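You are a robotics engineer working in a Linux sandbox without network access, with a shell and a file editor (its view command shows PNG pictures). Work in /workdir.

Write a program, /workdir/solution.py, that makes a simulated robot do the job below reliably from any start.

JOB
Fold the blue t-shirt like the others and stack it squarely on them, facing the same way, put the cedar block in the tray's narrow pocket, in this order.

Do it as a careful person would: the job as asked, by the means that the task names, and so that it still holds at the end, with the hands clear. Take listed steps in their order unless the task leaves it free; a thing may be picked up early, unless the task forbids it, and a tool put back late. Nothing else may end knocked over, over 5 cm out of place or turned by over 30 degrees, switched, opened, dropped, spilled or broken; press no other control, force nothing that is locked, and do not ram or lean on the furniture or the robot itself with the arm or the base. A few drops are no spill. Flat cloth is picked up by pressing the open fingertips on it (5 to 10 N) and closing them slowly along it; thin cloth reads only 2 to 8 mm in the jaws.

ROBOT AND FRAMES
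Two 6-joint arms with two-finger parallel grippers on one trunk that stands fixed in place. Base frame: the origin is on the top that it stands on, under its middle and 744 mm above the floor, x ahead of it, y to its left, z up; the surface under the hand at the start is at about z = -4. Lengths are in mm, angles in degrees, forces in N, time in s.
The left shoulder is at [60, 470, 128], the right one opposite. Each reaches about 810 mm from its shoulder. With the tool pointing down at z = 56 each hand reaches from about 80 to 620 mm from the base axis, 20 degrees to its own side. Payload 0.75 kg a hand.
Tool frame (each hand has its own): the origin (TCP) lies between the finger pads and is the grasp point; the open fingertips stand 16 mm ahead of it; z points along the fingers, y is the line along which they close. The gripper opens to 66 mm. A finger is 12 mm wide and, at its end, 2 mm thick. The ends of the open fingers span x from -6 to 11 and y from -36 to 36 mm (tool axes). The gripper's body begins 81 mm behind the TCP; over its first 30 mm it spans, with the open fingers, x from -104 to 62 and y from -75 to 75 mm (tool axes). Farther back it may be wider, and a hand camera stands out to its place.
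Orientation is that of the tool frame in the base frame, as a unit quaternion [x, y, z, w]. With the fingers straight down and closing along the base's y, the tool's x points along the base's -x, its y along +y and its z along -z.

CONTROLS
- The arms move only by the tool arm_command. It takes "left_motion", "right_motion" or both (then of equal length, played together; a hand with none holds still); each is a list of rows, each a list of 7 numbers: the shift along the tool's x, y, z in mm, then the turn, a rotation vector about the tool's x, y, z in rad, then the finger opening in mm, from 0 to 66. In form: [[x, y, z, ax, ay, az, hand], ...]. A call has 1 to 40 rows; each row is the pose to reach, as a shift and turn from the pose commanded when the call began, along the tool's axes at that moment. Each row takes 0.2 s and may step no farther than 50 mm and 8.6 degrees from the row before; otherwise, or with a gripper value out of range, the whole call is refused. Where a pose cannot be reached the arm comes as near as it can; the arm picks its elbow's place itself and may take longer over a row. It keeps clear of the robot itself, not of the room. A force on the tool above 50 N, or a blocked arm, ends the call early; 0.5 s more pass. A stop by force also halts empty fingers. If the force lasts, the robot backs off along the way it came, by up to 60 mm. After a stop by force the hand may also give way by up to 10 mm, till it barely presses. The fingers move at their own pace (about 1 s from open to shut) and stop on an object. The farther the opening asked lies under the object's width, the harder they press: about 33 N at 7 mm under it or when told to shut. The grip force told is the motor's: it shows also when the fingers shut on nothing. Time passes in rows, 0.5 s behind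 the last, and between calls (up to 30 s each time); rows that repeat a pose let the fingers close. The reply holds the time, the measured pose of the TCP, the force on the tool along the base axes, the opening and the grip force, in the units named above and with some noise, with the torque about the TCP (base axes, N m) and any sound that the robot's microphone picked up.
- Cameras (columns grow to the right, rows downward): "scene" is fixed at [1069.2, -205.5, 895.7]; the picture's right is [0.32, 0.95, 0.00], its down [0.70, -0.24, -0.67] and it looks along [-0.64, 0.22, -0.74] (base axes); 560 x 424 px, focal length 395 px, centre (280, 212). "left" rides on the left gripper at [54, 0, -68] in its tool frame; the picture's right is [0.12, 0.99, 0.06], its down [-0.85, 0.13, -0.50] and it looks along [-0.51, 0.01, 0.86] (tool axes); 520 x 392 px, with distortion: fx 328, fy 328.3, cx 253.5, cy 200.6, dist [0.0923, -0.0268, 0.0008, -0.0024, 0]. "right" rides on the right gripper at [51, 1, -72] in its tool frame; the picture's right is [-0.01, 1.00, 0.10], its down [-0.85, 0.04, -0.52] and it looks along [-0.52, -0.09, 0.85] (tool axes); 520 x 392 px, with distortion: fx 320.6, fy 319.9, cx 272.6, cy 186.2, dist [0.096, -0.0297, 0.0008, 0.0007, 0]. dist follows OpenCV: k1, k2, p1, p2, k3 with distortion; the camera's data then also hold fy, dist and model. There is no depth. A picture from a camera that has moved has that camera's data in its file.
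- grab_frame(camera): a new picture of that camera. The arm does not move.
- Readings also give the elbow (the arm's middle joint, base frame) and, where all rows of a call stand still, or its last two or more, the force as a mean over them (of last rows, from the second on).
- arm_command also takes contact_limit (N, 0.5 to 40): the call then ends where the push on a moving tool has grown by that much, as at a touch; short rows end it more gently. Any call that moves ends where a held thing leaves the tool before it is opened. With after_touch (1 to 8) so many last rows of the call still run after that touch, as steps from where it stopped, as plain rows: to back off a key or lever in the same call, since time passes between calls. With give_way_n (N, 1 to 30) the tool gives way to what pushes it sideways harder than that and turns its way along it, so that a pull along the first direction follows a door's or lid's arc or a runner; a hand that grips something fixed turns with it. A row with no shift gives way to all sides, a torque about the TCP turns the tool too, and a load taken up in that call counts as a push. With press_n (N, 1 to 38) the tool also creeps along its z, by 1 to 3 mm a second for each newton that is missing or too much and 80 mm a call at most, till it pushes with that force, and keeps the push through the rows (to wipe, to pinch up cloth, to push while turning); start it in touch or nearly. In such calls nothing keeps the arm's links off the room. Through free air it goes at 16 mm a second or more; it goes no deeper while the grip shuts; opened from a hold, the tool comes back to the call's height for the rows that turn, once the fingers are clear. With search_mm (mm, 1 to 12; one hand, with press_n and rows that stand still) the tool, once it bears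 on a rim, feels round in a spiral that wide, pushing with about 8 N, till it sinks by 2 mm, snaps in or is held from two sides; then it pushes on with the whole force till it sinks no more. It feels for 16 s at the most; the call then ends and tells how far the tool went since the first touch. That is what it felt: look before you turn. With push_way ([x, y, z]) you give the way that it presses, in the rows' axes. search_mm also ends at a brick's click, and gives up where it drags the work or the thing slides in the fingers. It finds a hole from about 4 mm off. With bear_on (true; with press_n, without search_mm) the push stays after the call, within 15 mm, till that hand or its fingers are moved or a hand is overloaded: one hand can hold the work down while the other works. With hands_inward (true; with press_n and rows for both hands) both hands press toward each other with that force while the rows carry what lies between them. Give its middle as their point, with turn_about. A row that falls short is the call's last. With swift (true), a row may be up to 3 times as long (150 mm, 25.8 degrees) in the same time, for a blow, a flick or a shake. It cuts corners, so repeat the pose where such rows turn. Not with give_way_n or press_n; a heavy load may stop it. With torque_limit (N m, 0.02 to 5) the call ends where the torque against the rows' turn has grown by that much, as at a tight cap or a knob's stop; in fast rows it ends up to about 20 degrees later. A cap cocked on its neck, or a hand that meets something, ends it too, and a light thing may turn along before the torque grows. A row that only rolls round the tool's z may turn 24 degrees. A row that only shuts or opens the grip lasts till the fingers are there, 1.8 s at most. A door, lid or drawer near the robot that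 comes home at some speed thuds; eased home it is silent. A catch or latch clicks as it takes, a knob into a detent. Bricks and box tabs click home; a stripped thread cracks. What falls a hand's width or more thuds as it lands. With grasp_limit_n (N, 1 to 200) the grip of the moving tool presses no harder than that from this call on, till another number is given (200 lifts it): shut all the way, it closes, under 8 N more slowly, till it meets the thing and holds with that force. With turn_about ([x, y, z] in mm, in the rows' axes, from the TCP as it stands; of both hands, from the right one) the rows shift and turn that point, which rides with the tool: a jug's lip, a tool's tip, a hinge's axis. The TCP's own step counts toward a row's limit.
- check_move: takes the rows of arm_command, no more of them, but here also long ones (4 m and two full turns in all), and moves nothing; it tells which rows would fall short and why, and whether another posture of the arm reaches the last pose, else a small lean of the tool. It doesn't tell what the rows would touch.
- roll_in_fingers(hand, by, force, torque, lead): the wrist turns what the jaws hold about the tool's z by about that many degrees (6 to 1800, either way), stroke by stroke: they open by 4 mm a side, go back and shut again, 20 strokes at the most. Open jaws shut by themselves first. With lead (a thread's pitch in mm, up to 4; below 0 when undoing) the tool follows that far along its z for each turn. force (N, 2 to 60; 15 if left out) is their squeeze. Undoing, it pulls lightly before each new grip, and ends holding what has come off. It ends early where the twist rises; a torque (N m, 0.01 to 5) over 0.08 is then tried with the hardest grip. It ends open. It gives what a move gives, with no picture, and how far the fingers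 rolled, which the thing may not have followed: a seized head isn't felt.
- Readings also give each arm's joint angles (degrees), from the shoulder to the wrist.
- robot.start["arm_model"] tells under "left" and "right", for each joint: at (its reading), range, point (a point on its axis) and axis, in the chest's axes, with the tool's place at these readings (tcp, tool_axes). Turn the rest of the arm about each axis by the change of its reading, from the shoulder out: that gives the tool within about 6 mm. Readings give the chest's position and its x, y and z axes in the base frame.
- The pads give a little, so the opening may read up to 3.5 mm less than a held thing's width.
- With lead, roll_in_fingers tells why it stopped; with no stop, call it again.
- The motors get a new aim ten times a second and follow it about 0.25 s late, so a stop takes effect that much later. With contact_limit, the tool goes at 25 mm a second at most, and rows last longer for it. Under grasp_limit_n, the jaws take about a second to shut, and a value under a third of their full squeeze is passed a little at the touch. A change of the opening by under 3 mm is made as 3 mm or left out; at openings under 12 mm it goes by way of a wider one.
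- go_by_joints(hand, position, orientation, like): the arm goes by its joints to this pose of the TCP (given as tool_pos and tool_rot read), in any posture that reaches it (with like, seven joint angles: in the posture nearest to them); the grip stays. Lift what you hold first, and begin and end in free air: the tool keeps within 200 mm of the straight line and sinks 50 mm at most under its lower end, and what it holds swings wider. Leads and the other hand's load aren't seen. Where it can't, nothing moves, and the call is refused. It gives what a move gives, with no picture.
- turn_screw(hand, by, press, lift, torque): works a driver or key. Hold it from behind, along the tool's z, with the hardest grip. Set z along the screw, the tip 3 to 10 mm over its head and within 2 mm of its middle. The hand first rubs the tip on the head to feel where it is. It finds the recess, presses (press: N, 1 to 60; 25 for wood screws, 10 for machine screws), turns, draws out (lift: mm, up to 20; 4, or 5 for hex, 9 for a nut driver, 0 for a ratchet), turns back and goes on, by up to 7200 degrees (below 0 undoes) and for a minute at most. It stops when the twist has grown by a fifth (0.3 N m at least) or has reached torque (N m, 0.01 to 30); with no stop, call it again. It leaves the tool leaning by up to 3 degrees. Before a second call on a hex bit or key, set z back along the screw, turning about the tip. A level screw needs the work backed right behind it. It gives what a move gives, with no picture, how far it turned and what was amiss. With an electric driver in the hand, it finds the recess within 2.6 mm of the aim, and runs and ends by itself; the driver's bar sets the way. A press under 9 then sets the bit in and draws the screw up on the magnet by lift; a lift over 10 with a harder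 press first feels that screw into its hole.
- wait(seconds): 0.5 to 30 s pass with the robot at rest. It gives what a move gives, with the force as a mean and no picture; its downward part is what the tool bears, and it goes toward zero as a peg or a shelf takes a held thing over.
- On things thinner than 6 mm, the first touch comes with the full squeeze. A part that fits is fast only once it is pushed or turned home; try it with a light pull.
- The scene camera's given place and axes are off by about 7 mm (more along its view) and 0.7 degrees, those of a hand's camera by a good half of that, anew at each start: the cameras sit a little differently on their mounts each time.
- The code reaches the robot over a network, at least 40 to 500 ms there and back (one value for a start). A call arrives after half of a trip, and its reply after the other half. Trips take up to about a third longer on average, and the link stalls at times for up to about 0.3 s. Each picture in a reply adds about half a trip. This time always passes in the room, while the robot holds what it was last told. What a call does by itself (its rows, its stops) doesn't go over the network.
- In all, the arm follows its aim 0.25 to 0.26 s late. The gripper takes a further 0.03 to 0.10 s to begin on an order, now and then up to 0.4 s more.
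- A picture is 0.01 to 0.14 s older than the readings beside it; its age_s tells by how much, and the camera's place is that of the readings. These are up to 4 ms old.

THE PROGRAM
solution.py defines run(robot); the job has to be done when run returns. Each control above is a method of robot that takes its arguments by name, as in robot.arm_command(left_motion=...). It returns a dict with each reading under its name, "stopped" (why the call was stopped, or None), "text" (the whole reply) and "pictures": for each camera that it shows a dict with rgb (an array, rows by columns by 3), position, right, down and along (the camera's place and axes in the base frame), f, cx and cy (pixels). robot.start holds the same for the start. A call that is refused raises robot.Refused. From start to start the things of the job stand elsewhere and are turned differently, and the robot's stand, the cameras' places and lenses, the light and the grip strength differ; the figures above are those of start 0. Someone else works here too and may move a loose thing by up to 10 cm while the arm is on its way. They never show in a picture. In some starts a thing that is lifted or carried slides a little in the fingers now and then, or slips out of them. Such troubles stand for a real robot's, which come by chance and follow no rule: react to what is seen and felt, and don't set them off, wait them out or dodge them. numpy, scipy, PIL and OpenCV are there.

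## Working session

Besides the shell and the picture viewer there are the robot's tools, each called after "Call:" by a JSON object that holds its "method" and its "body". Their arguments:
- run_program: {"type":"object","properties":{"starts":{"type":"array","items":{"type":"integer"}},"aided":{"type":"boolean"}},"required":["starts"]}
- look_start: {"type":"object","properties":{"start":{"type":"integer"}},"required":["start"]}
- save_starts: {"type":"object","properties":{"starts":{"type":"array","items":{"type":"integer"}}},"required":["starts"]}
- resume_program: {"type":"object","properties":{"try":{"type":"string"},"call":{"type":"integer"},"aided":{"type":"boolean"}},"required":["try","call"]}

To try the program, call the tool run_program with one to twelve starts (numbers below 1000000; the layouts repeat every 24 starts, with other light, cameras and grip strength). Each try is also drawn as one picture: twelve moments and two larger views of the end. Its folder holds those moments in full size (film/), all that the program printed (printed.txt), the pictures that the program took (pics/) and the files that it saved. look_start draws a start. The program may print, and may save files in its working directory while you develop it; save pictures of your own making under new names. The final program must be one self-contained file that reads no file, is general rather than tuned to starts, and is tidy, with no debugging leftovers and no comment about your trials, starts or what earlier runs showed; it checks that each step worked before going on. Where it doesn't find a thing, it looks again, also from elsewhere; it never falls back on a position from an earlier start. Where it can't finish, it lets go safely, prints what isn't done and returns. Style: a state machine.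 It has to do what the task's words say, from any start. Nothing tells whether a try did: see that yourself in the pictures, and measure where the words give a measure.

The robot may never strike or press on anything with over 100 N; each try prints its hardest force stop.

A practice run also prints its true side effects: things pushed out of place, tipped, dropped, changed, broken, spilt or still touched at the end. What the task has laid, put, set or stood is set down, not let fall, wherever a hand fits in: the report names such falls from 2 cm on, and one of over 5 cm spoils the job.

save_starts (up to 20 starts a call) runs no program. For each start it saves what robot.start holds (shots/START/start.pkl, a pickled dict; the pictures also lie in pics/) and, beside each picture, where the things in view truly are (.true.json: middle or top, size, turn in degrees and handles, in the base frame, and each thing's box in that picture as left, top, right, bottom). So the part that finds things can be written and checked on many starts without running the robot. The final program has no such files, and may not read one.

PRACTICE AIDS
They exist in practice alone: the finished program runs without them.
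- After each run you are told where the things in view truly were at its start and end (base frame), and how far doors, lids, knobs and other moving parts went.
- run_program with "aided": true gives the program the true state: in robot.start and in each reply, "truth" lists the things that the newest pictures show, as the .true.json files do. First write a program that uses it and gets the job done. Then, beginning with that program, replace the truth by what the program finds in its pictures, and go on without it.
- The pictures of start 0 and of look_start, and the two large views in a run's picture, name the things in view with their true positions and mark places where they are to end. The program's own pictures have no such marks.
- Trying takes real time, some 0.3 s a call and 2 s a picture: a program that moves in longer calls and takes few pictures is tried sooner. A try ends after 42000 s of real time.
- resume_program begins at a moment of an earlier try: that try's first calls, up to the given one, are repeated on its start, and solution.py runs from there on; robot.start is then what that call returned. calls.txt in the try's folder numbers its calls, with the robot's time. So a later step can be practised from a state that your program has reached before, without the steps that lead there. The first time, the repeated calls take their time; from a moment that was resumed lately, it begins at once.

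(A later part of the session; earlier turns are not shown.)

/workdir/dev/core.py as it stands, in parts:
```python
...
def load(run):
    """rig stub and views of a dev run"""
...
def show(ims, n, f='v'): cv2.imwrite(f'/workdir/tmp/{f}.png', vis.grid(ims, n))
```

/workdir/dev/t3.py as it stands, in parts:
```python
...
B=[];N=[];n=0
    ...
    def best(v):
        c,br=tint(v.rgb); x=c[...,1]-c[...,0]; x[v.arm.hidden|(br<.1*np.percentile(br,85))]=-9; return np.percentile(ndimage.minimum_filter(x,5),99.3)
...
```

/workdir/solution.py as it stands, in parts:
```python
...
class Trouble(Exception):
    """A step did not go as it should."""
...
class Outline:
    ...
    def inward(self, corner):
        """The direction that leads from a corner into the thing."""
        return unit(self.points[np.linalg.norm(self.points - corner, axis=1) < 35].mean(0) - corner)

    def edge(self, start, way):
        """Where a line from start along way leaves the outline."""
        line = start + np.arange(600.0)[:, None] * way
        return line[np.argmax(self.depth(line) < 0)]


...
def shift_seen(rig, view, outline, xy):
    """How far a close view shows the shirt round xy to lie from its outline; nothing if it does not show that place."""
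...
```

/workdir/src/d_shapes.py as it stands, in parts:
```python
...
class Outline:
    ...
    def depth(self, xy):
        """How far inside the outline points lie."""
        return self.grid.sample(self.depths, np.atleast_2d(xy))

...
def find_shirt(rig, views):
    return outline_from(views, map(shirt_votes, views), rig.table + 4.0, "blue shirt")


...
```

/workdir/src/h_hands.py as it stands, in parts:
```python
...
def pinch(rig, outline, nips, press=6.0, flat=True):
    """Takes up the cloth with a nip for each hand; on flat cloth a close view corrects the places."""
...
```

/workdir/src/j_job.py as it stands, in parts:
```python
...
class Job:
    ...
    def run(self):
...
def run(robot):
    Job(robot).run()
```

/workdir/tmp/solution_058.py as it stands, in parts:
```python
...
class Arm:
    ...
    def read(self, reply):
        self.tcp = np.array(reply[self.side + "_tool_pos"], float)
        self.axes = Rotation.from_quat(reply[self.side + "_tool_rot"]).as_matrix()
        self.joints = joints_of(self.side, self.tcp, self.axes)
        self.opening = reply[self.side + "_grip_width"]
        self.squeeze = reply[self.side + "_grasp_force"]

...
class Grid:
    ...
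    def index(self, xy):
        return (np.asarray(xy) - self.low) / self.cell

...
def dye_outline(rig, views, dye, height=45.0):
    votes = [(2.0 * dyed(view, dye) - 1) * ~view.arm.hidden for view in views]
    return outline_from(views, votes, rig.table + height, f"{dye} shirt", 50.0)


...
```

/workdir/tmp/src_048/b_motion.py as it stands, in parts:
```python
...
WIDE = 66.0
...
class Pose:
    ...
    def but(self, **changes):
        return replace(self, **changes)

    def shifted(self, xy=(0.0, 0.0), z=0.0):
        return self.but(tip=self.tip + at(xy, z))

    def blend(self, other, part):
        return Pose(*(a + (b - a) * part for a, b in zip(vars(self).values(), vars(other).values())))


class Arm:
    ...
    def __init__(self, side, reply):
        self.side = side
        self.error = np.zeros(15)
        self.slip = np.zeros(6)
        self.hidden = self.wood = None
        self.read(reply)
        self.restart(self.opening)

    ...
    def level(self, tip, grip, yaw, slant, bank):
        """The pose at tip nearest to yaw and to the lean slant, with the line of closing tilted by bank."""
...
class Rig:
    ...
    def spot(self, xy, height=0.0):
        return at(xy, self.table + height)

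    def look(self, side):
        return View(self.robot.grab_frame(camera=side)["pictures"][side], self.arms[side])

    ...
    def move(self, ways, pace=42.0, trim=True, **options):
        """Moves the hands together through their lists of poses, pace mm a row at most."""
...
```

```bash
cd /workdir && cat src/h_hands.py src/j_job.py
```

```text
# ---------------------------------------------------------------- handling

BLOCK_HOLD = WALL_HOLD = 8.0
BASE_ROOM = 195.0
ARM_PLATE = Box(shoulder("right")[:2], 0.0, 210.0, 210.0)


@dataclass(frozen=True)
class Nip:
    """Where and how a hand takes up cloth; it shifts by sweep as it shuts."""
    place: np.ndarray
    yaw: float
    slant: float = 0.0
    bank: float = 0.0
    opening: float = 36.0
    sweep: np.ndarray = field(default_factory=lambda: np.zeros(2))


def pinch(rig, outline, nips, press=6.0, flat=True):
    """Takes up the cloth with a nip for each hand; on flat cloth a close view corrects the places."""
    low = {side: rig.arms[side].level(rig.spot(nip.place, 11), WIDE, nip.yaw, nip.slant, nip.bank)
           for side, nip in nips.items()}
    rig.move({side: [pose.shifted(z=130), pose.shifted(z=45)] for side, pose in low.items()})
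    for side, nip in nips.items():
        low[side] = low[side].shifted(flat * shift_seen(rig, rig.look(side), outline, nip.place)).but(grip=nip.opening)
    rig.move({side: [pose.shifted(z=z) for z in (40, 30, 20)] for side, pose in low.items()})
    rig.move({side: [pose] for side, pose in low.items()}, pace=15)
    parts = [0.0] * 5 + ([0.25, 0.5, 0.7, 1.0] if any(nip.sweep.any() for nip in nips.values()) else [1.0])
    rig.move({side: [pose.blend(pose.shifted(nips[side].sweep).but(grip=0.0), part) for part in parts]
              for side, pose in low.items()}, press_n=press)
    for side in nips:
        if rig.arms[side].opening < 1.0:
            raise Trouble(f"the {side} hand did not catch the cloth")


def side_nips(body, edges):
    """Nips just inside a point on each side edge of the shirt."""
    return {side: Nip(edge - 15 * SIGN[side] * body.across, body.angle - 90 * SIGN[side]) for side, edge in edges.items()}


def hand_span(rig):
    return length(rig.left.tip - rig.right.tip)


def carry(rig, path, span):
    """Takes the cloth between both hands along a path of (middle, height, heading) and lets go at its end."""
    ways = {}
    for side in SIDES:
        way = [Pose(rig.spot(middle + SIGN[side] * span / 2 * toward(angle + 90), height), angle - 90 * SIGN[side], 0.0)
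               for middle, height, angle in path]
        ways[side] = way + [way[-1].but(grip=36.0), way[-1].but(grip=36.0).shifted(z=80)]
    rig.move(ways, pace=44, trim=False)


def stroke(end, angle, stations):
    """A path for carry through stations of (distance from end along angle, height)."""
    return [(end + ahead * toward(angle), height, angle) for ahead, height in stations]


def block_grips(rig, side, view, block):
    """Ways to grip the block, best first: by its ends, square to it, upright, and with room for the fingers."""
    grips, away = [], outward(side, block.middle)
    for angle, size, other in (block.angle, block.long, block.wide), (block.angle + 90, block.wide, block.long):
        crowded = crowding(rig, view, block, angle, size)
        for askew, slant, tilt in product((0, -12, 12, -24, 24), (0, 12, 24), (0, 12)):
            yaw = wrap(angle + 90, away, 180) + askew
            opening = min(size + other * abs(np.radians(askew)) + 20, WIDE)
            pose = Pose(rig.spot(block.middle, BLOCK_HOLD), yaw, opening, -slant * toward(yaw) - tilt * toward(away))
            grips.append((300 * crowded - size + 2 * abs(askew) + slant + 1.5 * tilt, pose))
    return [pose for _, pose in sorted(grips, key=lambda grip: grip[0])]


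def take_block(rig, side, near):
    """Grips the block that lies near a place."""
    for _ in range(2):
        block, view = see_block(rig, side, near)
        near = block.middle
    for low in block_grips(rig, side, view, block):
        if rig.is_clear(side, [low.shifted(z=z) for z in (120, 45, 0)]):
            break
    else:
        raise Trouble("the hand cannot get at the block")
    rig.move({side: [low.shifted(z=z).but(grip=WIDE) for z in (120, 45)]})
    shift = block_near(rig, rig.look(side), near).middle - near
    if length(shift) > 10:
        raise Trouble("the block does not lie where it was seen")
    low = low.shifted(shift)
    rig.move({side: [low.shifted(z=30), low]}, pace=12)
    rig.move({side: [low.but(grip=0.0)]})
    if not 16 < rig.arms[side].opening < 52:
        raise Trouble("the block is not in the fingers")


def set_block_down(rig, side, route, yaw, lift, floor=0.0):
    """Carries the block low along a route and sets it down at its end."""
    def hold(xy, height):
        inward = shoulder(side)[:2] - xy
        return Pose(rig.spot(xy, BLOCK_HOLD + height), yaw, 0.0, 0.45 * max(BASE_ROOM - length(inward), 0.0) * unit(inward))

    arm = rig.arms[side]
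    end, opening = hold(route[-1], floor), min(arm.opening + 16, WIDE)
    rig.move({side: [arm.pose.shifted(z=lift), *(hold(xy, lift) for xy in np.linspace(*route, 5))]}, pace=30)
    if arm.opening < 15:
        raise Trouble("the block has left the fingers")
    rig.move({side: [arm.pose, end]}, pace=8)
    rig.move({side: [end.but(grip=opening), end.but(grip=opening).shifted(z=50)]}, pace=25)


def tray_path(tray, goal):
    """The tray's places on its way to goal, bowed forward as far as it takes to pass the arm's base."""
    def bowed(bow):
        return [replace(tray, middle=tray.middle + part * (goal.middle - tray.middle) + [bow * np.sin(np.pi * part), 0],
                        angle=tray.angle + min(1.15 * part, 1.0) * (goal.angle - tray.angle))
                for part in np.linspace(0.05, 1.0, 20)]

    def passes(path):
        rims = [np.linspace(box.corners(), np.roll(box.corners(), 1, 0)) for box in path[2:-3]]
        return not ARM_PLATE.holds(np.array(rims), 18).any()

    return next(filter(passes, map(bowed, range(0, 130, 10))), bowed(0))


def wall_hold(rig, tray, twist, aside, height=WALL_HOLD, grip=0.0):
    """The right hand on the pocket's outer wall, at aside from its middle."""
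    return Pose(rig.spot(tray.point(-tray.long / 2, aside), height), tray.angle + twist, grip,
                0.15 * aside * toward(tray.angle - 90))


def take_tray(rig, tray, goal):
    """Grips the pocket's outer wall in a way that suits the goal too; gives the tray and that hold."""
    twist = min((-90, 90), key=lambda twist: max(abs(box.angle + twist - outward("right", box.point(-box.long / 2)))
                                                 for box in (tray, goal)))
    holds = [(twist, aside) for aside in (0, -20, 20, -45, 45, -70, 70, -92, 92)]
    hold = next((hold for hold in holds if rig.is_clear("right", [wall_hold(rig, box, *hold) for box in (tray, goal)])),
                holds[0])
    rig.move({"right": [wall_hold(rig, tray, *hold, height, WIDE) for height in (150, 100)]})
    walls, tray = fit_tray(rig, [rig.look("right")], tray, np.arange(-3, 4), 10, [1.0])
    if walls < 0.3:
        raise Trouble("the tray does not stand where it was seen")
    rig.move({"right": [wall_hold(rig, tray, *hold, height, 36.0) for height in (70, 50, 30)]})
    rig.move({"right": [wall_hold(rig, tray, *hold, grip=grip) for grip in (36.0, 0.0)]}, pace=15)
    if not 2.0 < rig.right.opening < 10.0:
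        raise Trouble("the tray's wall is not in the fingers")
    return tray, hold


def guide_tray(rig, hold, places):
    """Takes the tray through places with its held end raised, then grips it anew, since the wall creeps in the jaws."""
    poses = [rig.right.pose] + [wall_hold(rig, box, *hold) for box in places]
    # The soft arm bears down as it pushes outward, so it is held higher there.
    pushes = [max(unit((pose.tip - last.tip)[:2]) @ toward(outward("right", pose.tip[:2])), 0.0)
              for last, pose in zip(poses, poses[1:])]
    way, end = [pose.shifted(z=3 + 6 * push) for pose, push in zip(poses[1:], pushes)], poses[-1]
    rig.move({"right": way + [end.shifted(z=2)]}, pace=25, trim=False)
    rig.move({"right": [end.but(grip=22.0), end]}, trim=False)
    if rig.right.opening < 2.0:
        raise Trouble("the tray's wall has left the fingers")


def line_up_tray(rig, hold, place, opening):
    """A tray that lags behind the turn pries the jaws past opening; strokes along its length bring it in line."""
    def beside(ahead):
        return replace(place, middle=place.point(ahead))

    reach = next((ahead for ahead in (-70, -55, -40, 60)
                  if beside(ahead).corners()[:, 0].min() > ARM_PLATE.corners()[:, 0].max() + 20
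                  and rig.is_clear("right", [wall_hold(rig, beside(ahead), *hold)])), 0)
    for _ in range(10):
        if reach and rig.right.opening > opening:
            guide_tray(rig, hold, [beside(part * reach) for part in (0.1, 0.4, 0.7, 1.0, 0.9, 0.6, 0.3, 0.0)])


def slide_tray(rig, tray, goal, hold):
    """Slides the held tray over the table to goal, leg by leg, and lets go."""
    wall, path = min(rig.right.opening, WALL_SHARE * tray.long), tray_path(tray, goal)
    for leg, play in (path[:5], 4.0), (path[5:10], 4.0), (path[10:15], 4.0), (path[15:], 0.7):
        guide_tray(rig, hold, leg)
        line_up_tray(rig, hold, leg[-1], wall + play)
    rig.move({"right": [wall_hold(rig, goal, *hold, height, 30.0) for height in (WALL_HOLD, 120)]})


def let_go(rig):
    """Sets down whatever the hands hold, opens them and takes them away."""
    mishaps = Trouble, rig.robot.Refused
    lower = {side: [arm.pose.but(tip=rig.spot(arm.pose.tip[:2], 10))] for side, arm in rig.arms.items()
             if arm.pose.grip < 1.0 < arm.opening and arm.pose.tip[2] > rig.table + 20}
    if lower:
        with suppress(*mishaps):
            rig.move(lower, pace=20, contact_limit=18)
    for side, arm in rig.arms.items():
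        pose = arm.pose.but(grip=min(arm.opening + 25, WIDE))
        with suppress(*mishaps):
            rig.move({side: [pose, pose.shifted(z=max(rig.table + 150 - pose.tip[2], 0))]})
    for side in SIDES:
        with suppress(*mishaps):
            rest(rig, side)


# ---------------------------------------------------------------- the job

BLOCK_PARK = np.array([135.0, -85.0])
DRAW_END = np.array([340.0, -40.0])
SPREAD_END, SLEEVE_SPAN = np.array([470.0, 150.0]), 440.0
HEM_END, HEM_ANGLE = np.array([140.0, 140.0]), -10.0
FOLD_END, FOLD_ANGLE = np.array([230.0, 210.0]), -45.0
FOLD_LINE, FOLD_ROOM = 221.5, 170.0
TRAY_STAND, TRAY_ANGLE = np.array([330.0, -240.0]), 90.0

SHIRT_GOAL = "the blue shirt is not folded squarely on the pile"
BLOCK_GOAL = "the cedar block is not in the tray's narrow pocket"
TRAY_GOAL = "the tray is not back in its place"


class Job:
    """Each state does one step, checks it, and names the next state."""

    TRIES = {"gauge": 2, "survey": 3, "park_block": 6, "inspect": 20, "draw_out": 4, "spread": 3, "lay_flat": 5,
             "halve": 3, "fetch_tray": 8, "stack": 3, "smooth": 3, "check_stack": 2, "return_tray": 8,
             "place_block": 6}

    def __init__(self, robot):
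        self.rig = Rig(robot)
        self.undone = {SHIRT_GOAL, BLOCK_GOAL}
        self.shirt = self.block = self.tray = self.home = self.pile = self.pile_height = None
        self.stacked, self.searched = False, []

    def run(self):
        state, tries = "gauge", Counter()
        while state != "done":
            tries[state, self.stacked] += 1
            if tries[state, self.stacked] > self.TRIES[state]:
                state = self.instead_of(state)
                continue
            try:
                state = getattr(self, state)()
            except (Trouble, self.rig.robot.Refused) as trouble:
                print(f"{state}: {trouble}")
                let_go(self.rig)
                state = "inspect" if state in ("spread", "lay_flat", "halve", "stack") else state
        print("Not done: " + "; ".join(sorted(self.undone)) if self.undone else "Done.")

    def instead_of(self, state):
        """Where to go on when a state has used up its tries."""
        if state == "park_block" and not self.stacked:
            return "draw_out"
        if state == "return_tray":
            return "place_block" if self.stacked else "done"
        return "return_tray" if TRAY_GOAL in self.undone and state != "place_block" else "done"

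    def gauge(self):
        """Learns from the table's grain where the hands truly are and how high the table is."""
        rig, views = self.rig, []
        for side in SIDES:
            rig.swing(side, own_side(rig, side, *REST))
        for side in SIDES:
            for pose in GAUGE_POSES:
                rig.move({side: [own_side(rig, side, *pose)]}, pace=46, trim=False)
                views.append(rig.look(side))
            rest(rig, side)
        if calibrate(rig, views) > 2.0:
            raise Trouble("the hands' views of the table do not agree")
        return "survey"

    def survey(self):
        self.see_tray()
        return "park_block"

    def see_tray(self):
        """Measures the tray and the pile's top shirt, after a search if they are not where they last were."""
        rig, dye = self.rig, "blue" if self.stacked else "green"
        last, self.tray = self.tray, None
        guesses = [(last.middle, last.angle) if last else (search(rig, dye_outline, dye).middle - [30, 0], 0.0)]
        rest(rig, "left")
        views = look_at_tray(rig, *guesses[0])
        with suppress(Trouble if self.stacked else ()):
            top, height, _ = folded_shirt(rig, views, dye)
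            guesses.append((top.point(30), wrap(top.angle + 180)))
        self.tray = find_tray(rig, views, guesses)
        if not self.stacked:
            self.pile, self.pile_height = top, height
        return views

    def seek_block(self):
        """Where to look for the block: where it was last set down, or else where a search shows it."""
        last, self.block = self.block, None
        if last is None:
            last = search(self.rig, find_block, self.searched)
            self.searched.append(last.middle)
        return last.middle

    def park_block(self):
        """Takes the block out of the shirt's way, to where the right hand can reach it."""
        rig, near = self.rig, self.seek_block()
        side, other = SIDES if near[1] > -40 else SIDES[::-1]
        rest(rig, other)
        take_block(rig, side, near)
        route = [np.minimum(rig.arms[side].tip[:2], [230, 250]), BLOCK_PARK]
        set_block_down(rig, side, route, outward(side, BLOCK_PARK), 17)
        self.block, _ = see_block(rig, side, BLOCK_PARK)
        rest(rig, side)
        return "place_block" if self.stacked else "draw_out"

    def inspect(self):
        """Sees how far the shirt has come and picks the step that it needs."""
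        self.shirt = None
        views = look_at_work(self.rig)
        try:
            self.shirt = shirt = find_shirt(self.rig, views)
        except Trouble:
            return "draw_out"
        body = Body(shirt, FOLD_ANGLE, FOLD_ROOM)
        if abs(body.angle - FOLD_ANGLE) < 15 and 280 < body.width < 350 and body.waviness < 15 and 195 < body.long < 265:
            return "fetch_tray"
        body = Body(shirt, 0.0)
        if abs(body.angle) < 30 and 230 < body.width < 330 and body.waviness < 45 and shirt.area > 75000:
            chest = length(np.subtract(*body.sides(FOLD_LINE).values()))
            return "halve" if body.long > 380 and 285 < chest < 338 else "lay_flat"
        drawn_out = length(shirt.farthest(-90) - DRAW_END) < 220 and box_round(shirt.points).long > 320
        return "spread" if drawn_out else "draw_out"

    def draw_out(self):
        """Pulls the heap by the sleeve that sticks out on its right to between both hands."""
        rig = self.rig
        last, self.shirt = self.shirt, None
        middle = (last or search(rig, find_shirt)).middle
        rest(rig, "right")
        heap = find_shirt(rig, [look_at(rig, "left", middle, 260, yaw) for yaw in (70, -10, -70)])
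        sleeve = heap.rim[np.linalg.norm(heap.rim - heap.middle + [15, -40], axis=1).argmax()]
        inward = heap.inward(sleeve)
        pinch(rig, heap, {"left": Nip(sleeve + 12 * inward, heading(-inward) - 25)}, flat=False)
        end = Pose(rig.spot(DRAW_END, 8), -90.0, 0.0)
        rig.move({"left": [rig.left.pose.shifted(z=36), end.shifted(z=28), end, end.but(grip=40.0),
                           end.but(grip=40.0).shifted(z=128)]})
        return "inspect"

    def spread(self):
        """Lifts the shirt by both sleeves, so that it falls open, and lays it down with the hem toward the robot."""
        shirt = self.shirt
        drawn = length(shirt.farthest(-90) - DRAW_END) < 40
        right = shirt.farthest(heading(DRAW_END - shirt.middle) if drawn else wrap(box_round(shirt.points).angle, -90, 180))
        left = shirt.farthest(heading(shirt.middle - right) - 25)
        pinch(self.rig, shirt, {"right": Nip(right + 14 * shirt.inward(right), heading(shirt.inward(right))),
                                "left": Nip(left + 17 * shirt.inward(left), heading(shirt.inward(left)) + 35)})
        stations = [(-90, 190, 0), (-170, 385, 0), (-300, 385, -6), *[(-340, 375, -6)] * 3, (-310, 330, -6),
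                    (-160, 170, -6), (-40, 60, -6), (0, 14, -6)]
        carry(self.rig, [(SPREAD_END + [ahead, 0], height, angle) for ahead, height, angle in stations], SLEEVE_SPAN)
        return "inspect"

    def lay_flat(self):
        """Hangs the shirt from the corners of its hem and lays it down at full length."""
        rig, body = self.rig, Body(self.shirt, 0.0)
        pinch(rig, self.shirt, side_nips(body, {side: corner + 10 * body.along for side, corner in body.corners.items()}))
        stations = [(120, 170), (250, 430), *[(430, 450)] * 4, (400, 405), (100, 90), (0, 12)]
        carry(rig, stroke(HEM_END, HEM_ANGLE, stations), hand_span(rig) + 4)
        return "inspect"

    def halve(self):
        """Lifts the shirt across its middle and lays it down with the lower half underneath."""
        rig, body = self.rig, Body(self.shirt, 0.0)
        pinch(rig, self.shirt, side_nips(body, body.sides(FOLD_LINE)))
        stations = [(300, 270), (300, 265), (300, 260), (300, 260), (275, 235), (60, 45), (0, 12)]
        carry(rig, [(body.point(FOLD_LINE), 270, body.angle), *stroke(FOLD_END, FOLD_ANGLE, stations)], hand_span(rig) + 4)
        return "inspect"

    def move_tray(self, middle, angle, off, askew):
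        """Slides the tray to a place, unless it is seen to stand there; tells whether it did."""
        self.see_tray()
        if length(self.tray.middle - middle) < off and abs(self.tray.angle - angle) < askew:
            return False
        goal = replace(self.tray, middle=middle, angle=angle)
        tray, hold = take_tray(self.rig, self.tray, goal)
        self.home, self.tray = self.home or self.tray, goal
        self.undone.add(TRAY_GOAL)
        slide_tray(self.rig, tray, goal, hold)
        return True

    def fetch_tray(self):
        """Brings the pile within reach of both hands."""
        return "fetch_tray" if self.move_tray(TRAY_STAND, TRAY_ANGLE, 20, 8) else "stack"

    def stack(self):
        """Hangs the halved shirt along one side fold and lays it on the pile with both sides turned under."""
        rig, pile, slant = self.rig, self.pile, 18.0
        shirt = find_shirt(rig, look_at_work(rig))
        body = Body(shirt, FOLD_ANGLE, FOLD_ROOM)
        fold = body.point(15, 15 - pile.wide / 2)
        edge = shirt.edge(body.point(60, 10 - pile.wide / 2), body.along)
        if not 160 < length(edge - fold) < 225 or abs(body.angle - FOLD_ANGLE) > 20:
            return "inspect"
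        # The right hand's outer finger starts on the bare table, so that it gathers the hem as well as the shoulder.
        inward = toward(body.angle + 145)
        nips = {"left": Nip(fold, body.angle, slant, opening=38.0),
                "right": Nip(edge + 14 * inward, body.angle + 55, bank=-7.0, opening=44.0, sweep=16 * inward)}
        pinch(rig, shirt, nips, press=7.0)
        start, reach = (rig.left.tip + rig.right.tip)[:2] / 2, (rig.right.tip - rig.left.tip)[:2]
        half = length(reach) / 2 + 1
        end = pile.point(11 - pile.long / 2 + half)

        def hands(middle, angle, floor, left, right, lean=0.0, grip=0.0):
            along, across = toward(angle), toward(angle + 90)
            return [Pose(rig.spot(middle - SIGN[side] * half * along + aside * across, floor + height),
                         angle + turned, grip, lean * across + SIGN[side] * slant * along)
                    for side, turned, (aside, height) in zip(SIDES, (0, 35), (left, right))]

        lift = [((30, 120), (30, 120)), ((60, 360), (60, 360))]
        lay = [((-90, 343), (-84, 343)), ((130, 123), (152, 130)), ((130, 123), (152, 130)), ((18, 103), (25, 114), 5),
               ((-55, 53), (-45, 59), 10), ((-83, 21), (-66, 21), 12), ((-83, 25), (-66, 25), 12, 24.0),
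               ((-92, 93), (-70, 93), 10, 24.0)]
        poses = ([hands(start, heading(reach), 0.0, *station) for station in lift]
                 + [hands(end, pile.angle, self.pile_height, *station) for station in lay])
        for part in (poses[:3], poses[3:]):
            rig.move(dict(zip(SIDES, zip(*part))), pace=44, trim=False)
        self.stacked = True
        return "smooth"

    def smooth(self):
        """Pats both side folds flat."""
        rig, pile = self.rig, self.pile
        rest(rig, "left")
        pats = [Pose(rig.spot(pile.point(*spot), self.pile_height + 8), pile.angle + 90, 56.0)
                for spot in ((55, 55), (-50, 55), (-50, -55), (55, -55))]
        rig.move({"right": [pat.shifted(z=z) for pat in pats for z in (65, 0, 0, 65)]}, pace=28, trim=False)
        return "check_stack"

    def check_stack(self):
        top, _, outline = folded_shirt(self.rig, self.see_tray(), "blue")
        edges = np.abs(self.pile.local(top.middle)) + np.abs([top.long - self.pile.long, top.wide - self.pile.wide]) / 2
        if edges.max() > 25 or abs(wrap(top.angle - self.pile.angle)) > 12 or not top.holds(outline.rim, 15).all():
            raise Trouble("the shirt does not lie squarely on the pile")
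        self.undone.discard(SHIRT_GOAL)
        return "return_tray"

    def return_tray(self):
        if self.home and self.move_tray(self.home.middle + [6, 0], self.home.angle, 24, 10):
            return "return_tray"
        self.undone.discard(TRAY_GOAL)
        return "place_block" if self.stacked else "done"

    def place_block(self):
        rig = self.rig
        if self.tray is None or self.block is None:
            self.see_tray()
        pocket, near = pocket_of(self.tray), self.seek_block()
        if near[1] > 40:
            return "park_block"
        rest(rig, "left")
        take_block(rig, "right", near)
        set_block_down(rig, "right", [pocket.point(110), pocket.middle], self.tray.angle, 30, TRAY_FLOOR)
        block, _ = see_block(rig, "right", pocket.middle, pocket)
        if not pocket.holds(block.corners(), 3).all():
            raise Trouble("the block does not lie within the pocket")
        self.undone.discard(BLOCK_GOAL)
        rest(rig, "right")
        return "done"


def run(robot):
    Job(robot).run()
```

```bash
cd /workdir && cat dev/t3.py; cat dev/replay.py; cat dev/harness.py; diff <(cat src/[a-y]_*.py) solution.py
```

```text
from core import *
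new=dyed
s=open('/workdir/tmp/solution_058.py').read(); exec(s[s.index('def dyed'):s.index('def shirt_votes')].replace('def dyed','def old'))
def res(f,rig,W,full):
    globals()['dyed']=f
    try:
        if full: b,h,o=folded_shirt(rig,W,'green'); return np.r_[b.middle,b.angle,b.long,b.wide,h]
        o=dye_outline(rig,W,'green'); return np.r_[o.middle,o.area/1000]
    except Trouble: return np.full(6 if full else 3,999.)
B=[];N=[];n=0
for run in runs('04[258]_*,05[0468]_*')[int(sys.argv[1])::2]:
    try: rig,V,L=load(run)
    except Exception: continue
    S=[v for v in V if v.label=='survey']; F=[v for v in V if v.state=='fetch_tray'][-4:]; n+=1
    for tag,W,full in (('search',S[:2],0),('survey',[v for v in S if v.camera=='right'][-3:],1),('stand',F,1)):
        if not W: continue
        a,b=res(old,rig,W,full),res(new,rig,W,full)
        if np.abs(a-b).max()>(2.5 if full else 6) or b[0]==999: print(run[-4:],tag,a,b,flush=True)
    def best(v):
        c,br=tint(v.rgb); x=c[...,1]-c[...,0]; x[v.arm.hidden|(br<.1*np.percentile(br,85))]=-9; return np.percentile(ndimage.minimum_filter(x,5),99.3)
    I=[v for v in V if v.state=='inspect'][6:12]
    if I: B.append(min(map(best,I)))
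    N.append(best(S[1]))
np.set_printoptions(precision=2); print(n,'blue',np.sort(B)[:5],np.mean(B).round(2),np.std(B).round(2),'no blue',np.sort(N)[-6:])
"""replay.py runs : runs a plain run's own solution.py against its saved pictures and an ideal arm; writes dev.txt and log.pkl"""
import sys,pickle,os,glob,json,numpy as np,types
from PIL import Image
from scipy.spatial.transform import Rotation as Rot
def axes(p):
    u,_,v=np.linalg.svd(np.stack([p['right'],p['down'],p['along']],1)); return u@v
class End(BaseException): pass
class Fake:
    class Refused(Exception): pass
    def __init__(s,run,G):
        s.G=G; s.run=run; n=run.split('start')[-1]
        s.start=pickle.load(open(f'/workdir/shots/{n}/start.pkl','rb')); s.cur={k:v for k,v in s.start.items() if k!='pictures'}; s.cur['text']=''; s.n=0
        s.calls=[l.split() for l in open(run+'/calls.txt')]; s.mount={}
        s.files=dict(zip([int(c[0]) for c in s.calls if c[3]=='grab_frame'],sorted(glob.glob(run+'/pics/*.json'))[3:]))
        s.said=[l.strip() for l in open(run+'/printed.txt')]
        for h in('left','right'):
            R=Rot.from_quat(s.start[h+'_tool_rot']).as_matrix(); p=s.start['pictures'][h]
            s.mount[h]=R.T@(np.array(p['position'])-s.start[h+'_tool_pos']),R.T@axes(p)
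    def step(s,name):
        s.n+=1
        if s.n>len(s.calls) or s.calls[s.n-1][3]!=name: print('diverged at',s.n,name); raise End
        s.cur['time']=s.calls[s.n-1][1]
    def pic(s,n,h):
        f=s.files[n][:-5]
        if f.endswith(h): return dict(json.load(open(f+'.json')),rgb=np.array(Image.open(f+'.png').convert('RGB')))
    def grab_frame(s,camera):
        s.step('grab_frame'); p=s.pic(s.n,camera)
        if p is None: print('diverged at picture',s.n); raise End
        return dict(s.cur,pictures={camera:p})
    def check_move(s,**k):
        s.step('check_move'); return dict(text='short' if s.calls[s.n][3]=='check_move' else 'ok')
    def settle(s):
        k=s.n
        while k<len(s.calls) and s.calls[k][3]=='grab_frame':
            k+=1
            for h in('left','right'):
                p=s.pic(k,h)
                if p:
                    R=axes(p)@s.mount[h][1].T; s.cur[h+'_tool_pos']=np.array(p['position'])-R@s.mount[h][0]; s.cur[h+'_tool_rot']=Rot.from_matrix(R).as_quat()
        return dict(s.cur)
    def go_by_joints(s,hand,position,orientation,like):
        s.step('go_by_joints'); s.cur[hand+'_tool_pos']=position; s.cur[hand+'_tool_rot']=orientation; return s.settle()
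    def arm_command(s,**kw):
        s.step('arm_command'); import inspect
        names=[f.function for f in inspect.stack(0)]
        for h in('left','right'):
            rows=kw.get(h+'_motion')
            if not rows: continue
            a=s.rig().arms[h]; o,F=a.command; r=np.array(rows[-1]); G=s.G
            q=G['joints_of'](h,o+F@r[:3],F@Rot.from_rotvec(r[3:6]).as_matrix()); p,R=G['pose_of'](h,q+a.lag(q))
            least=30 if {'take_block','set_block_down'}&set(names) else 3
            if s.n in EMPTY: least=0
            if 'slide_tray' in names:
                rest=[c[3] for c in s.calls[s.n:]]+['grab_frame']
                if rest[:rest.index('grab_frame')].count('arm_command')>3: least=7
            s.cur[h+'_tool_pos']=p; s.cur[h+'_tool_rot']=Rot.from_matrix(R).as_quat(); s.cur[h+'_grip_width']=max(r[6],least)
        return s.settle()
EMPTY=[int(x) for x in sys.argv[2:]]
for run in sorted(glob.glob('/workdir/runs/'+sys.argv[1])):
    os.chdir(run); m=types.ModuleType('sol'); sys.modules['sol']=m; G=vars(m)
    exec(compile(open('solution.py').read()+open('/workdir/dev/harness.py').read()+'STARTS={}\nRESUME=None\n'+open('/workdir/dev/probe.py').read().replace('finally: T.save()\n    setattr','finally: pass\n    setattr').replace('T.attach(job.rig)','T.attach(job.rig); robot.rig=lambda: job.rig'),'sol','exec'),G)
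    print(run); F=Fake(run,G)
    def slide(rig,tray,goal,hold):
        while F.calls[F.n+2][3]!='grab_frame': F.n+=1; rig.robot.n+=1
        a=rig.right; a.pose=a.reachable(G['own_side'](rig,'right',*G['REST'])); a.command=a.command_for(a.pose)
    G['slide_tray']=slide
    try: G['run'](F)
    except End: pass
import time, pickle, traceback, base64
np.set_printoptions(precision=1, suppress=True, linewidth=200)
_LOG = open('dev.txt', 'w')
def log(*a): print(*a, file=_LOG, flush=True)
class Tap:
    def __init__(s, robot):
        s.r = robot; s.start = robot.start; s.Refused = robot.Refused; s.n = RESUME['n'] if RESUME else 0
        s.t0 = time.time(); s.rig = None; s.truth = robot.start.get('truth'); s.marks = {}; s.views = []; s.calls = []; s.label = ''
    def _state(s):
        return dict(n=s.n, table=s.rig.table, arms={h: dict(hidden=a.hidden, wood=a.wood, error=a.error, slip=a.slip, command=a.command, aim=a.aim, pose=dict(vars(a.pose))) for h, a in s.rig.arms.items()})
    def grab_frame(s, camera):
        rep = s.r.grab_frame(camera=camera); s.n += 1; s.truth = rep.get('truth') or s.truth
        a = s.rig.arms.get(camera)
        s.views.append(dict(n=s.n, label=s.label, camera=camera, picture=rep['pictures'][camera], truth=rep.get('truth'), table=s.rig.table, arm=a and dict(tcp=a.tcp, axes=a.axes, joints=a.joints, error=a.error, opening=a.opening)))
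        return rep
    def arm_command(s, **kw):
        rep = s.r.arm_command(**kw); s.n += 1
        s.calls.append((s.n, s.label, kw, {k: v for k, v in rep.items() if k != 'pictures'}))
        log(f"[{s.n}] {s.label} rows={len(kw.get('left_motion') or kw.get('right_motion'))} t={rep['time']} real={time.time()-s.t0:.0f}", {k: v for k, v in kw.items() if 'motion' not in k} or '', rep['stopped'] or '', [l for l in rep['text'].split('\n') if l.split(':')[0] not in rep] or '')
        for h, a in s.rig.arms.items():
            if h+'_motion' in kw:
                a.read(rep); log(f"    {h[0]} {a.tip} d={a.tip-a.pose.tip} yaw={a.pose.yaw:.0f} lean={np.round(a.pose.lean)} F={rep[h+'_wrist_force']} w={a.opening} g={a.squeeze}")
        return rep
    def __getattr__(s, name):
        def call(**kw):
            rep = getattr(s.r, name)(**kw); s.n += 1; log(f'[{s.n}] {name}', rep.get('stopped'), rep['text'][:90] if name == 'check_move' else ''); return rep
        return call
    def attach(s, rig):
        s.rig = rig
        if RESUME:
            rig.table = RESUME['table']
            for h, d in RESUME['arms'].items():
                vars(rig.arms[h]).update(d); rig.arms[h].pose = Pose(**d['pose'])
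    def mark(s, name, **extra):
        s.label = name; k = name
        while k in s.marks: k += '+'
        s.marks[k] = dict(s._state(), name=name, extra=extra, start=s.number()); log('==', k, s.n)
    def thing(s, key):
        for t in s.truth or []:
            if key in t['name']: return t
    def number(s):
        return RESUME['start'] if RESUME else STARTS.get(round(s.start['pictures']['scene']['position'][0], 1))
    def save(s):
        pickle.dump(dict(marks=s.marks, views=s.views, calls=s.calls), open('log.pkl', 'wb'))
405,406c405
<     dark = bright < 0.5 * np.percentile(bright, 80)
<     view.arm.hidden = grown(dark, 5)
---
>     view.arm.hidden = grown(bright < 0.5 * np.percentile(bright, 80), 5)
408,414c407,411
<     guesses, beyond = (view.pixels(view.position + (points - place) @ axes @ view.axes.T)
<                        for points in (FINGER_CORNERS, FINGER_CORNERS + [[0, 1, 3], [0, -1, 3]]))
<     middle, corners = guesses[:, 0].mean(), []
<     for guess, way in zip(guesses, beyond - guesses):
<         own_half = (np.arange(dark.shape[1]) < middle) == (guess[0] < middle)
<         finger = np.argwhere(largest_part(dark & own_half))[:, ::-1]
<         origin = np.maximum(finger[np.argmax(finger @ way)] - 45, 0)
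---
>     corners = []
>     for corner in FINGER_CORNERS:
>         local = (np.array([corner, corner + [0.0, -np.sign(corner[1]), 3.0]]) - place) @ axes
>         guess, beyond = view.pixels(view.position + local @ view.axes.T)
>         origin = np.maximum(guess.astype(int) - 45, 0)
416,417c413,414
<         tip = np.argwhere(window < np.percentile(window, [1, 80]).mean())[:, ::-1] + origin
<         corners.append(tip[np.argsort(tip @ way)[-3:]].mean(0))
---
>         dark = np.argwhere(window < np.percentile(window, [1, 80]).mean())[:, ::-1] + origin
>         corners.append(dark[np.argsort(dark @ (beyond - guess))[-3:]].mean(0))
550,554c547
<     if dye == "blue":
<         alike = blue - red - 0.1
<     else:
<         # Overexposed wood loses its red, and would pass for green.
<         alike = np.where(bright < 235, np.minimum(view.arm.wood[0] - red - 0.13, -blue - 0.4 * red - 0.19), -9.0)
---
>     alike = {"blue": blue - red - 0.22, "green": np.minimum(view.arm.wood[0] - red - 0.25, -blue - 0.4 * red - 0.27)}[dye]
559,560c552
<     cloth = (best > 0) & (alike > min(0.08, best - 0.1)) & (np.linalg.norm(colour - own, axis=2) < 0.2)
<     return grown(shrunk(cloth, 1), 1)
---
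>     return grown(shrunk((best > 0) & (alike > -0.04) & (np.linalg.norm(colour - own, axis=2) < 0.2), 1), 1)
```

```bash
cd /workdir && cat dev/core.py; cat runs/058_start5031/printed.txt; ls runs/058_start5031; ls runs/058_start5031/pics | wc -l; cat runs/058_start5031/dev.txt | grep == 
```

```text
import glob
for f in sorted(glob.glob('/workdir/src/[a-y]_*.py')): exec(compile(open(f).read(), f, 'exec'))
import pickle, types, os, sys
sys.path.insert(0, '/workdir/dev'); import vis
np.set_printoptions(precision=1, suppress=True, linewidth=190)
_view_init = View.__init__
def _any_view(self, picture, arm):
    if arm: return _view_init(self, picture, arm)
    _view_init(self, picture, types.SimpleNamespace(side='left', joints=np.zeros(6), axes=np.eye(3), tcp=np.zeros(3), error=np.zeros(15), misreading=lambda *a: 0))
    self.position, self.axes = self.mount; self.arm = None
View.__init__ = _any_view
def load(run):
    """rig stub and views of a dev run"""
    L = pickle.load(open(run+'/log.pkl', 'rb')); arms = {}
    for h in SIDES:
        a = arms[h] = Arm.__new__(Arm); a.side = h; a.hidden = False
        for m in L['marks'].values(): a.hidden = m['arms'][h].get('hidden', False); a.wood = m['arms'][h].get('wood')
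        if a.wood is None and L['views']: a.wood = np.median([tint(v['picture']['rgb'])[0][20:130,160:360] for v in L['views'] if v['camera'] == h and v['label'] == 'gauge'],axis=(0,1,2))
        G = [v['picture']['rgb'].max(2) for v in L['views'] if v['camera'] == h and v['label'] == 'gauge']
        if G and a.hidden is False: b = blur(np.percentile(G, 80, axis=0), 1.0); a.hidden = grown(b < .5*np.percentile(b, 80), 5)
    V = []
    for v in L['views']:
        a = arms.get(v['camera'])
        if a: vars(a).update(v['arm'])
        w = View(v['picture'], a); w.label, w.n, w.camera, w.truth = v['label'], v['n'], v['camera'], {t['name']: t for t in v['truth'] or []}; V.append(w)
        w.state = w.label; w.label = ([k for k, m in L['marks'].items() if m['n'] < w.n] or [w.label])[-1]
    rig = Rig.__new__(Rig); rig.arms = arms; rig.left, rig.right = arms.values(); rig.table = L['views'][-1]['table'] if V else 0
    return rig, V, L
def runs(g): return sum([sorted(glob.glob('/workdir/runs/'+x), key=lambda r: (r.split('_start')[0], int(r.split('_start')[1]))) for x in g.split(',')], [])
def mosaic(views, grid, z):
    acc = 0; W = 1e-6
    for v in views:
        w = ndimage.distance_transform_edt(np.pad(~(v.arm.hidden if v.arm else np.zeros(v.rgb.shape[:2], bool)), 1))[1:-1, 1:-1]
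        im, w = v.from_above(grid, z, v.rgb*190/np.percentile(v.rgb, 92), np.minimum(w, 15))
        w = w/((grid.xy-v.position[:2])**2).sum(2).clip(1e4)**3*1e18; acc = acc+im*w[..., None]; W = W+w
    return np.ascontiguousarray(np.clip(acc/W[..., None], 0, 255).astype(np.uint8)[..., ::-1])
def px(grid, p): return np.round(grid.index(np.asarray(p)[..., :2])[..., ::-1]).astype(np.int32)
def dot(im, grid, p, c=(0, 0, 255), r=3): cv2.circle(im, tuple(map(int, px(grid, p))), r, c, -1)
def line(im, grid, P, c=(0, 255, 255), closed=True): cv2.polylines(im, [px(grid, P)], closed, c)
def text(im, t, row=0): cv2.putText(im, str(t), (4, 16+16*row), 0, 0.5, (0, 0, 0), 3); cv2.putText(im, str(t), (4, 16+16*row), 0, 0.5, (0, 255, 255), 1)
def show(ims, n, f='v'): cv2.imwrite(f'/workdir/tmp/{f}.png', vis.grid(ims, n))
survey: the green shirt is not in sight
survey: the green shirt is not in sight
survey: the green shirt is not in sight
Not done: the blue shirt is not folded squarely on the pile; the cedar block is not in the tray's narrow pocket
calls.txt
dev.txt
film
film.png
log.pkl
pics
printed.txt
solution.py
130
== gauge 0
== survey 44
== survey+ 69
== survey++ 94
== end 119
```

```bash
cd /workdir/dev && cat > t4.py <<'E'
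from core import *
new=dyed
s=open('/workdir/tmp/solution_058.py').read(); exec(s[s.index('def dyed'):s.index('def shirt_votes')].replace('def dyed','def old'))
rig,V,L=load('/workdir/runs/058_start5031')
S=[v for v in V if v.label=='survey']
print(len(S),[a.wood for a in rig.arms.values()])
ims=[]
for v in S[:8]:
    im=v.rgb.astype(np.uint8)[...,::-1].copy()
    for f,c in((new,(0,0,255)),(old,(255,0,0))):
        m=f(v,'green'); cs=cv2.findContours(m.astype(np.uint8),cv2.RETR_LIST,cv2.CHAIN_APPROX_NONE)[0]; cv2.drawContours(im,cs,-1,c,1); print(v.camera,f.__name__,m.sum())
    ims.append(im)
show(ims,4)
for f in(old,new):
    globals()['dyed']=f
    for n in (2,4,6):
        try: o=dye_outline(rig,S[:n],'green'); print(f.__name__,n,o.middle,o.area)
        except Trouble as t: print(f.__name__,n,t)
E
python3 t4.py; cat ../shots/5031/pics/*scene.true.json | head -c 1500
```

```text
14 [array([ 0.2, -0.4], dtype=float32), array([ 0.1, -0.3], dtype=float32)]
left dyed 0
left old 0
right dyed 7709
right old 0
left dyed 0
left old 0
right dyed 3972
right old 0
left dyed 2588
left old 0
right dyed 3474
right old 0
left dyed 0
left old 0
right dyed 6270
right old 0
old 2 [ 495.6 -438.6] 33972.75
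old 4 [ 498.  -437.4] 33255.0
old 6 [ 498.  -437.2] 33358.5
dyed 2 [ 495.6 -438.6] 33972.75
dyed 4 [ 498.  -437.4] 33255.0
dyed 6 [ 498.  -437.2] 33358.5
{"time_s": 0.0, "things": [{"name": "blue whale t-shirt", "centre": [495.0, 348.0, 29.0], "corners": [[599.0, 275.0, 0.0], [555.0, 434.0, 4.0], [376.0, 385.0, 17.0], [420.0, 296.0, 72.0]], "top_z": 99.0, "own_corners": [[470.0, 326.0, 7.0], [496.0, 328.0, 0.0], [580.0, 287.0, -1.0], [435.0, 432.0, 0.0]], "lies_open": 0.21, "neck": [530.0, 379.0, 0.0], "box": [425, 197, 504, 273]}, {"name": "cedar block", "centre": [354.0, 332.0, 9.0], "size": [38.0, 28.0, 21.0], "yaw": -40.0, "tilt": 0, "foot_top_z": [-2.0, 19.0], "box": [413, 206, 425, 221]}, {"name": "tray's narrow pocket", "top": [338.0, -435.0, 3.0], "size": [225.0, 56.0], "yaw": 87.0}, {"name": "folded green t-shirt", "centre": [497.0, -443.0, 33.0], "corners": [[614.0, -376.0, 34.0], [412.0, -347.0, 39.0], [405.0, -533.0, 39.0], [608.0, -516.0, 34.0]], "top_z": 44.0, "box": [88, 293, 198, 384]}, {"name": "bamboo wardrobe tray", "centre": [463.0, -441.0, 6.0], "size": [241.0, 321.0, 16.0], "yaw": 87.0, "tilt": 0, "foot_top_z": [-2.0, 15.0], "box": [72, 270, 221, 410]}, {"name": "folded yellow t-shirt", "centre": [499.0, -441.0, 13.0], "corners": [[616.0, -376.0, 15.0], [417.0, -343.0, 20.0], [406.0, -528.0, 21.0], [609.0, -515.0, 16.0]], "top_z": 23.0, "box": [106, 357, 200, 391]}]}
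```

View /workdir/tmp/v.png

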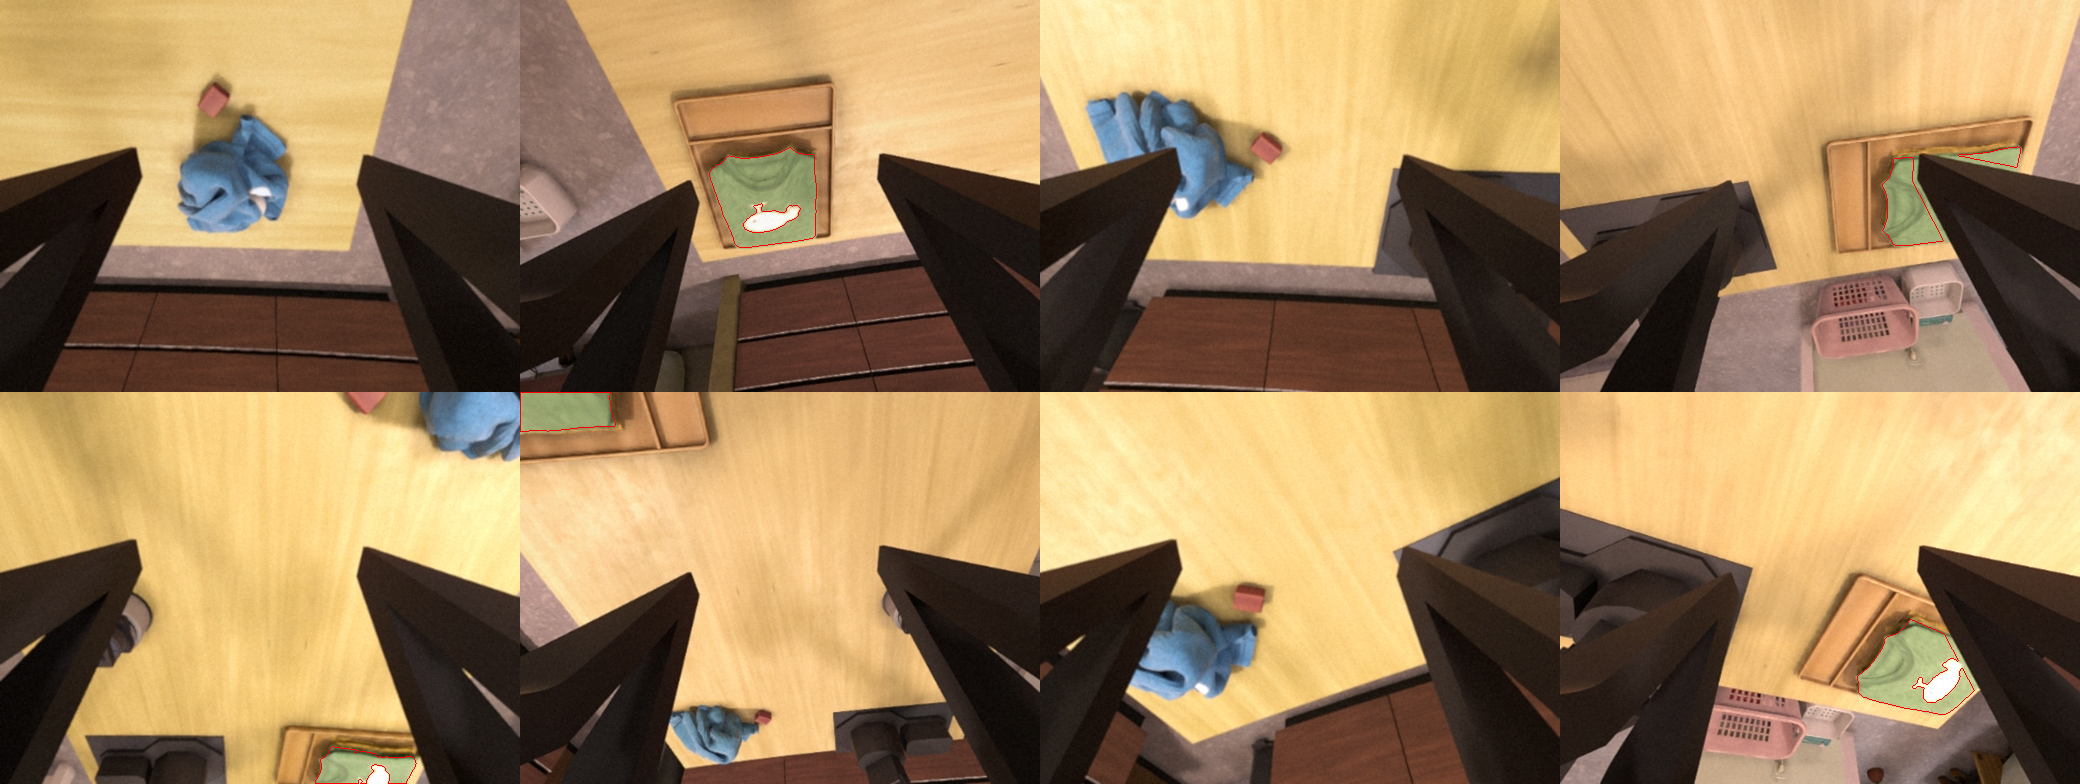

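```bash
cd /workdir/dev && sed -i "s/globals()\['dyed'\]=f/sys.modules['core'].dyed=f/" t3.py t4.py && python3 t4.py | tail -6; (timeout 540 python3 t3.py 0 > ../tmp/t3a.txt & timeout 540 python3 t3.py 1 > ../tmp/t3b.txt; wait); cat ../tmp/t3a.txt ../tmp/t3b.txt
```

```text
old 2 the green shirt is not in sight
old 4 the green shirt is not in sight
old 6 the green shirt is not in sight
dyed 2 [ 495.6 -438.6] 33972.75
dyed 4 [ 498.  -437.4] 33255.0
dyed 6 [ 498.  -437.2] 33358.5
5031 search [999. 999. 999.] [ 495.6 -438.6   34. ]
5031 survey [999. 999. 999. 999. 999. 999.] [ 504.7 -442.2  179.2  211.1  174.6   40. ]
42 blue [0.4  0.42 0.42 0.42 0.44] 0.53 0.08 no blue [-0.07 -0.05 -0.02 -0.02 -0.01  0.07]
42 blue [0.34 0.36 0.4  0.43 0.44] 0.55 0.08 no blue [-0.06 -0.05 -0.04 -0.02 -0.02  0.02]
```

```bash
cd /workdir && python3 - <<'E'
import re
p='src/d_shapes.py'; s=open(p).read()
s=s.replace("alike = blue - red - 0.1\n","alike = blue - red - 0.16\n").replace("(alike > min(0.08, best - 0.1))","(alike > min(0.03, best - 0.1))")
open(p,'w').write(s)
p='dev/t3.py'; s=open(p).read()
s=s[:s.index("    def best(v)")]+'''    I=[v for v in V if v.state=='inspect']
    for k in range(0,len(I)-5,6):
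        o=[]
        for f in(old,new):
            sys.modules['core'].dyed=f
            try: o.append(find_shirt(rig,I[k:k+6]))
            except Trouble: pass
        if len(o)<2: print(run[-4:],'blue lost',k,len(o)); continue
        d=max(np.abs(o[0].depth(o[1].rim)).max(),np.abs(o[1].depth(o[0].rim)).max()); B.append(d)
        if d>4: print(run[-4:],'blue',k,d,flush=True)
print(n,len(B),np.percentile(B,[50,90,100]))
'''
open(p,'w').write(s)
E
cd dev; (timeout 570 python3 t3.py 0 > ../tmp/t3a.txt & timeout 570 python3 t3.py 1 > ../tmp/t3b.txt; wait); cat ../tmp/t3a.txt ../tmp/t3b.txt
```

```text
4019 blue 0 4.7375007
5031 search [999. 999. 999.] [ 495.6 -438.6   34. ]
5031 survey [999. 999. 999. 999. 999. 999.] [ 504.7 -442.2  179.2  211.1  174.6   40. ]
42 168 [2.1 2.2 4.7]
42 164 [2.1 2.2 2.3]
```

```bash
cd /workdir && python3 - <<'E'
p='src/h_hands.py'; s=open(p).read()
old=s[s.index('def pinch('):s.index('def side_nips')]
new='''def pinch(rig, outline, nips, press=6.0, flat=True):
    """Takes up the cloth with a nip for each hand.

    On flat cloth a close view corrects the places. A hand that has just missed aims farther from the edge.
    """
    low = {side: rig.arms[side].level(rig.spot(nip.place, 11), WIDE, nip.yaw, nip.slant, nip.bank)
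           for side, nip in nips.items()}
    rig.move({side: [pose.shifted(z=130), pose.shifted(z=45)] for side, pose in low.items()})
    for side, nip in nips.items():
        seen = flat * shift_seen(rig, rig.look(side), outline, nip.place)
        deeper = 5 * min(rig.arms[side].misses, 3) * outline.inward(nip.place)
        low[side] = low[side].shifted(seen + deeper).but(grip=nip.opening)
    rig.move({side: [pose.shifted(z=z) for z in (40, 30, 20)] for side, pose in low.items()})
    rig.move({side: [pose] for side, pose in low.items()}, pace=15)
    parts = [0.0] * 5 + ([0.25, 0.5, 0.7, 1.0] if any(nip.sweep.any() for nip in nips.values()) else [1.0])
    rig.move({side: [pose.blend(pose.shifted(nips[side].sweep).but(grip=0.0), part) for part in parts]
              for side, pose in low.items()}, press_n=press)
    empty = [side for side in nips if rig.arms[side].opening < 1.0]
    for side in nips:
        rig.arms[side].misses = rig.arms[side].misses + 1 if side in empty else 0
    if empty:
        raise Trouble(f"the {' and '.join(empty)} hand did not catch the cloth")


'''
open(p,'w').write(s.replace(old,new))
p='src/b_motion.py'; s=open(p).read()
s=s.replace("        self.hidden = self.wood = None\n","        self.hidden = self.wood = None\n        self.misses = 0\n")
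open(p,'w').write(s)
E
cat src/[a-y]_*.py > solution.py; awk 'length>125' solution.py; python3 -c "import solution"; python3 -m pyflakes solution.py 2>/dev/null; cp solution.py tmp/solution_061.py; rm -rf __pycache__
```

```text
(no output)
```

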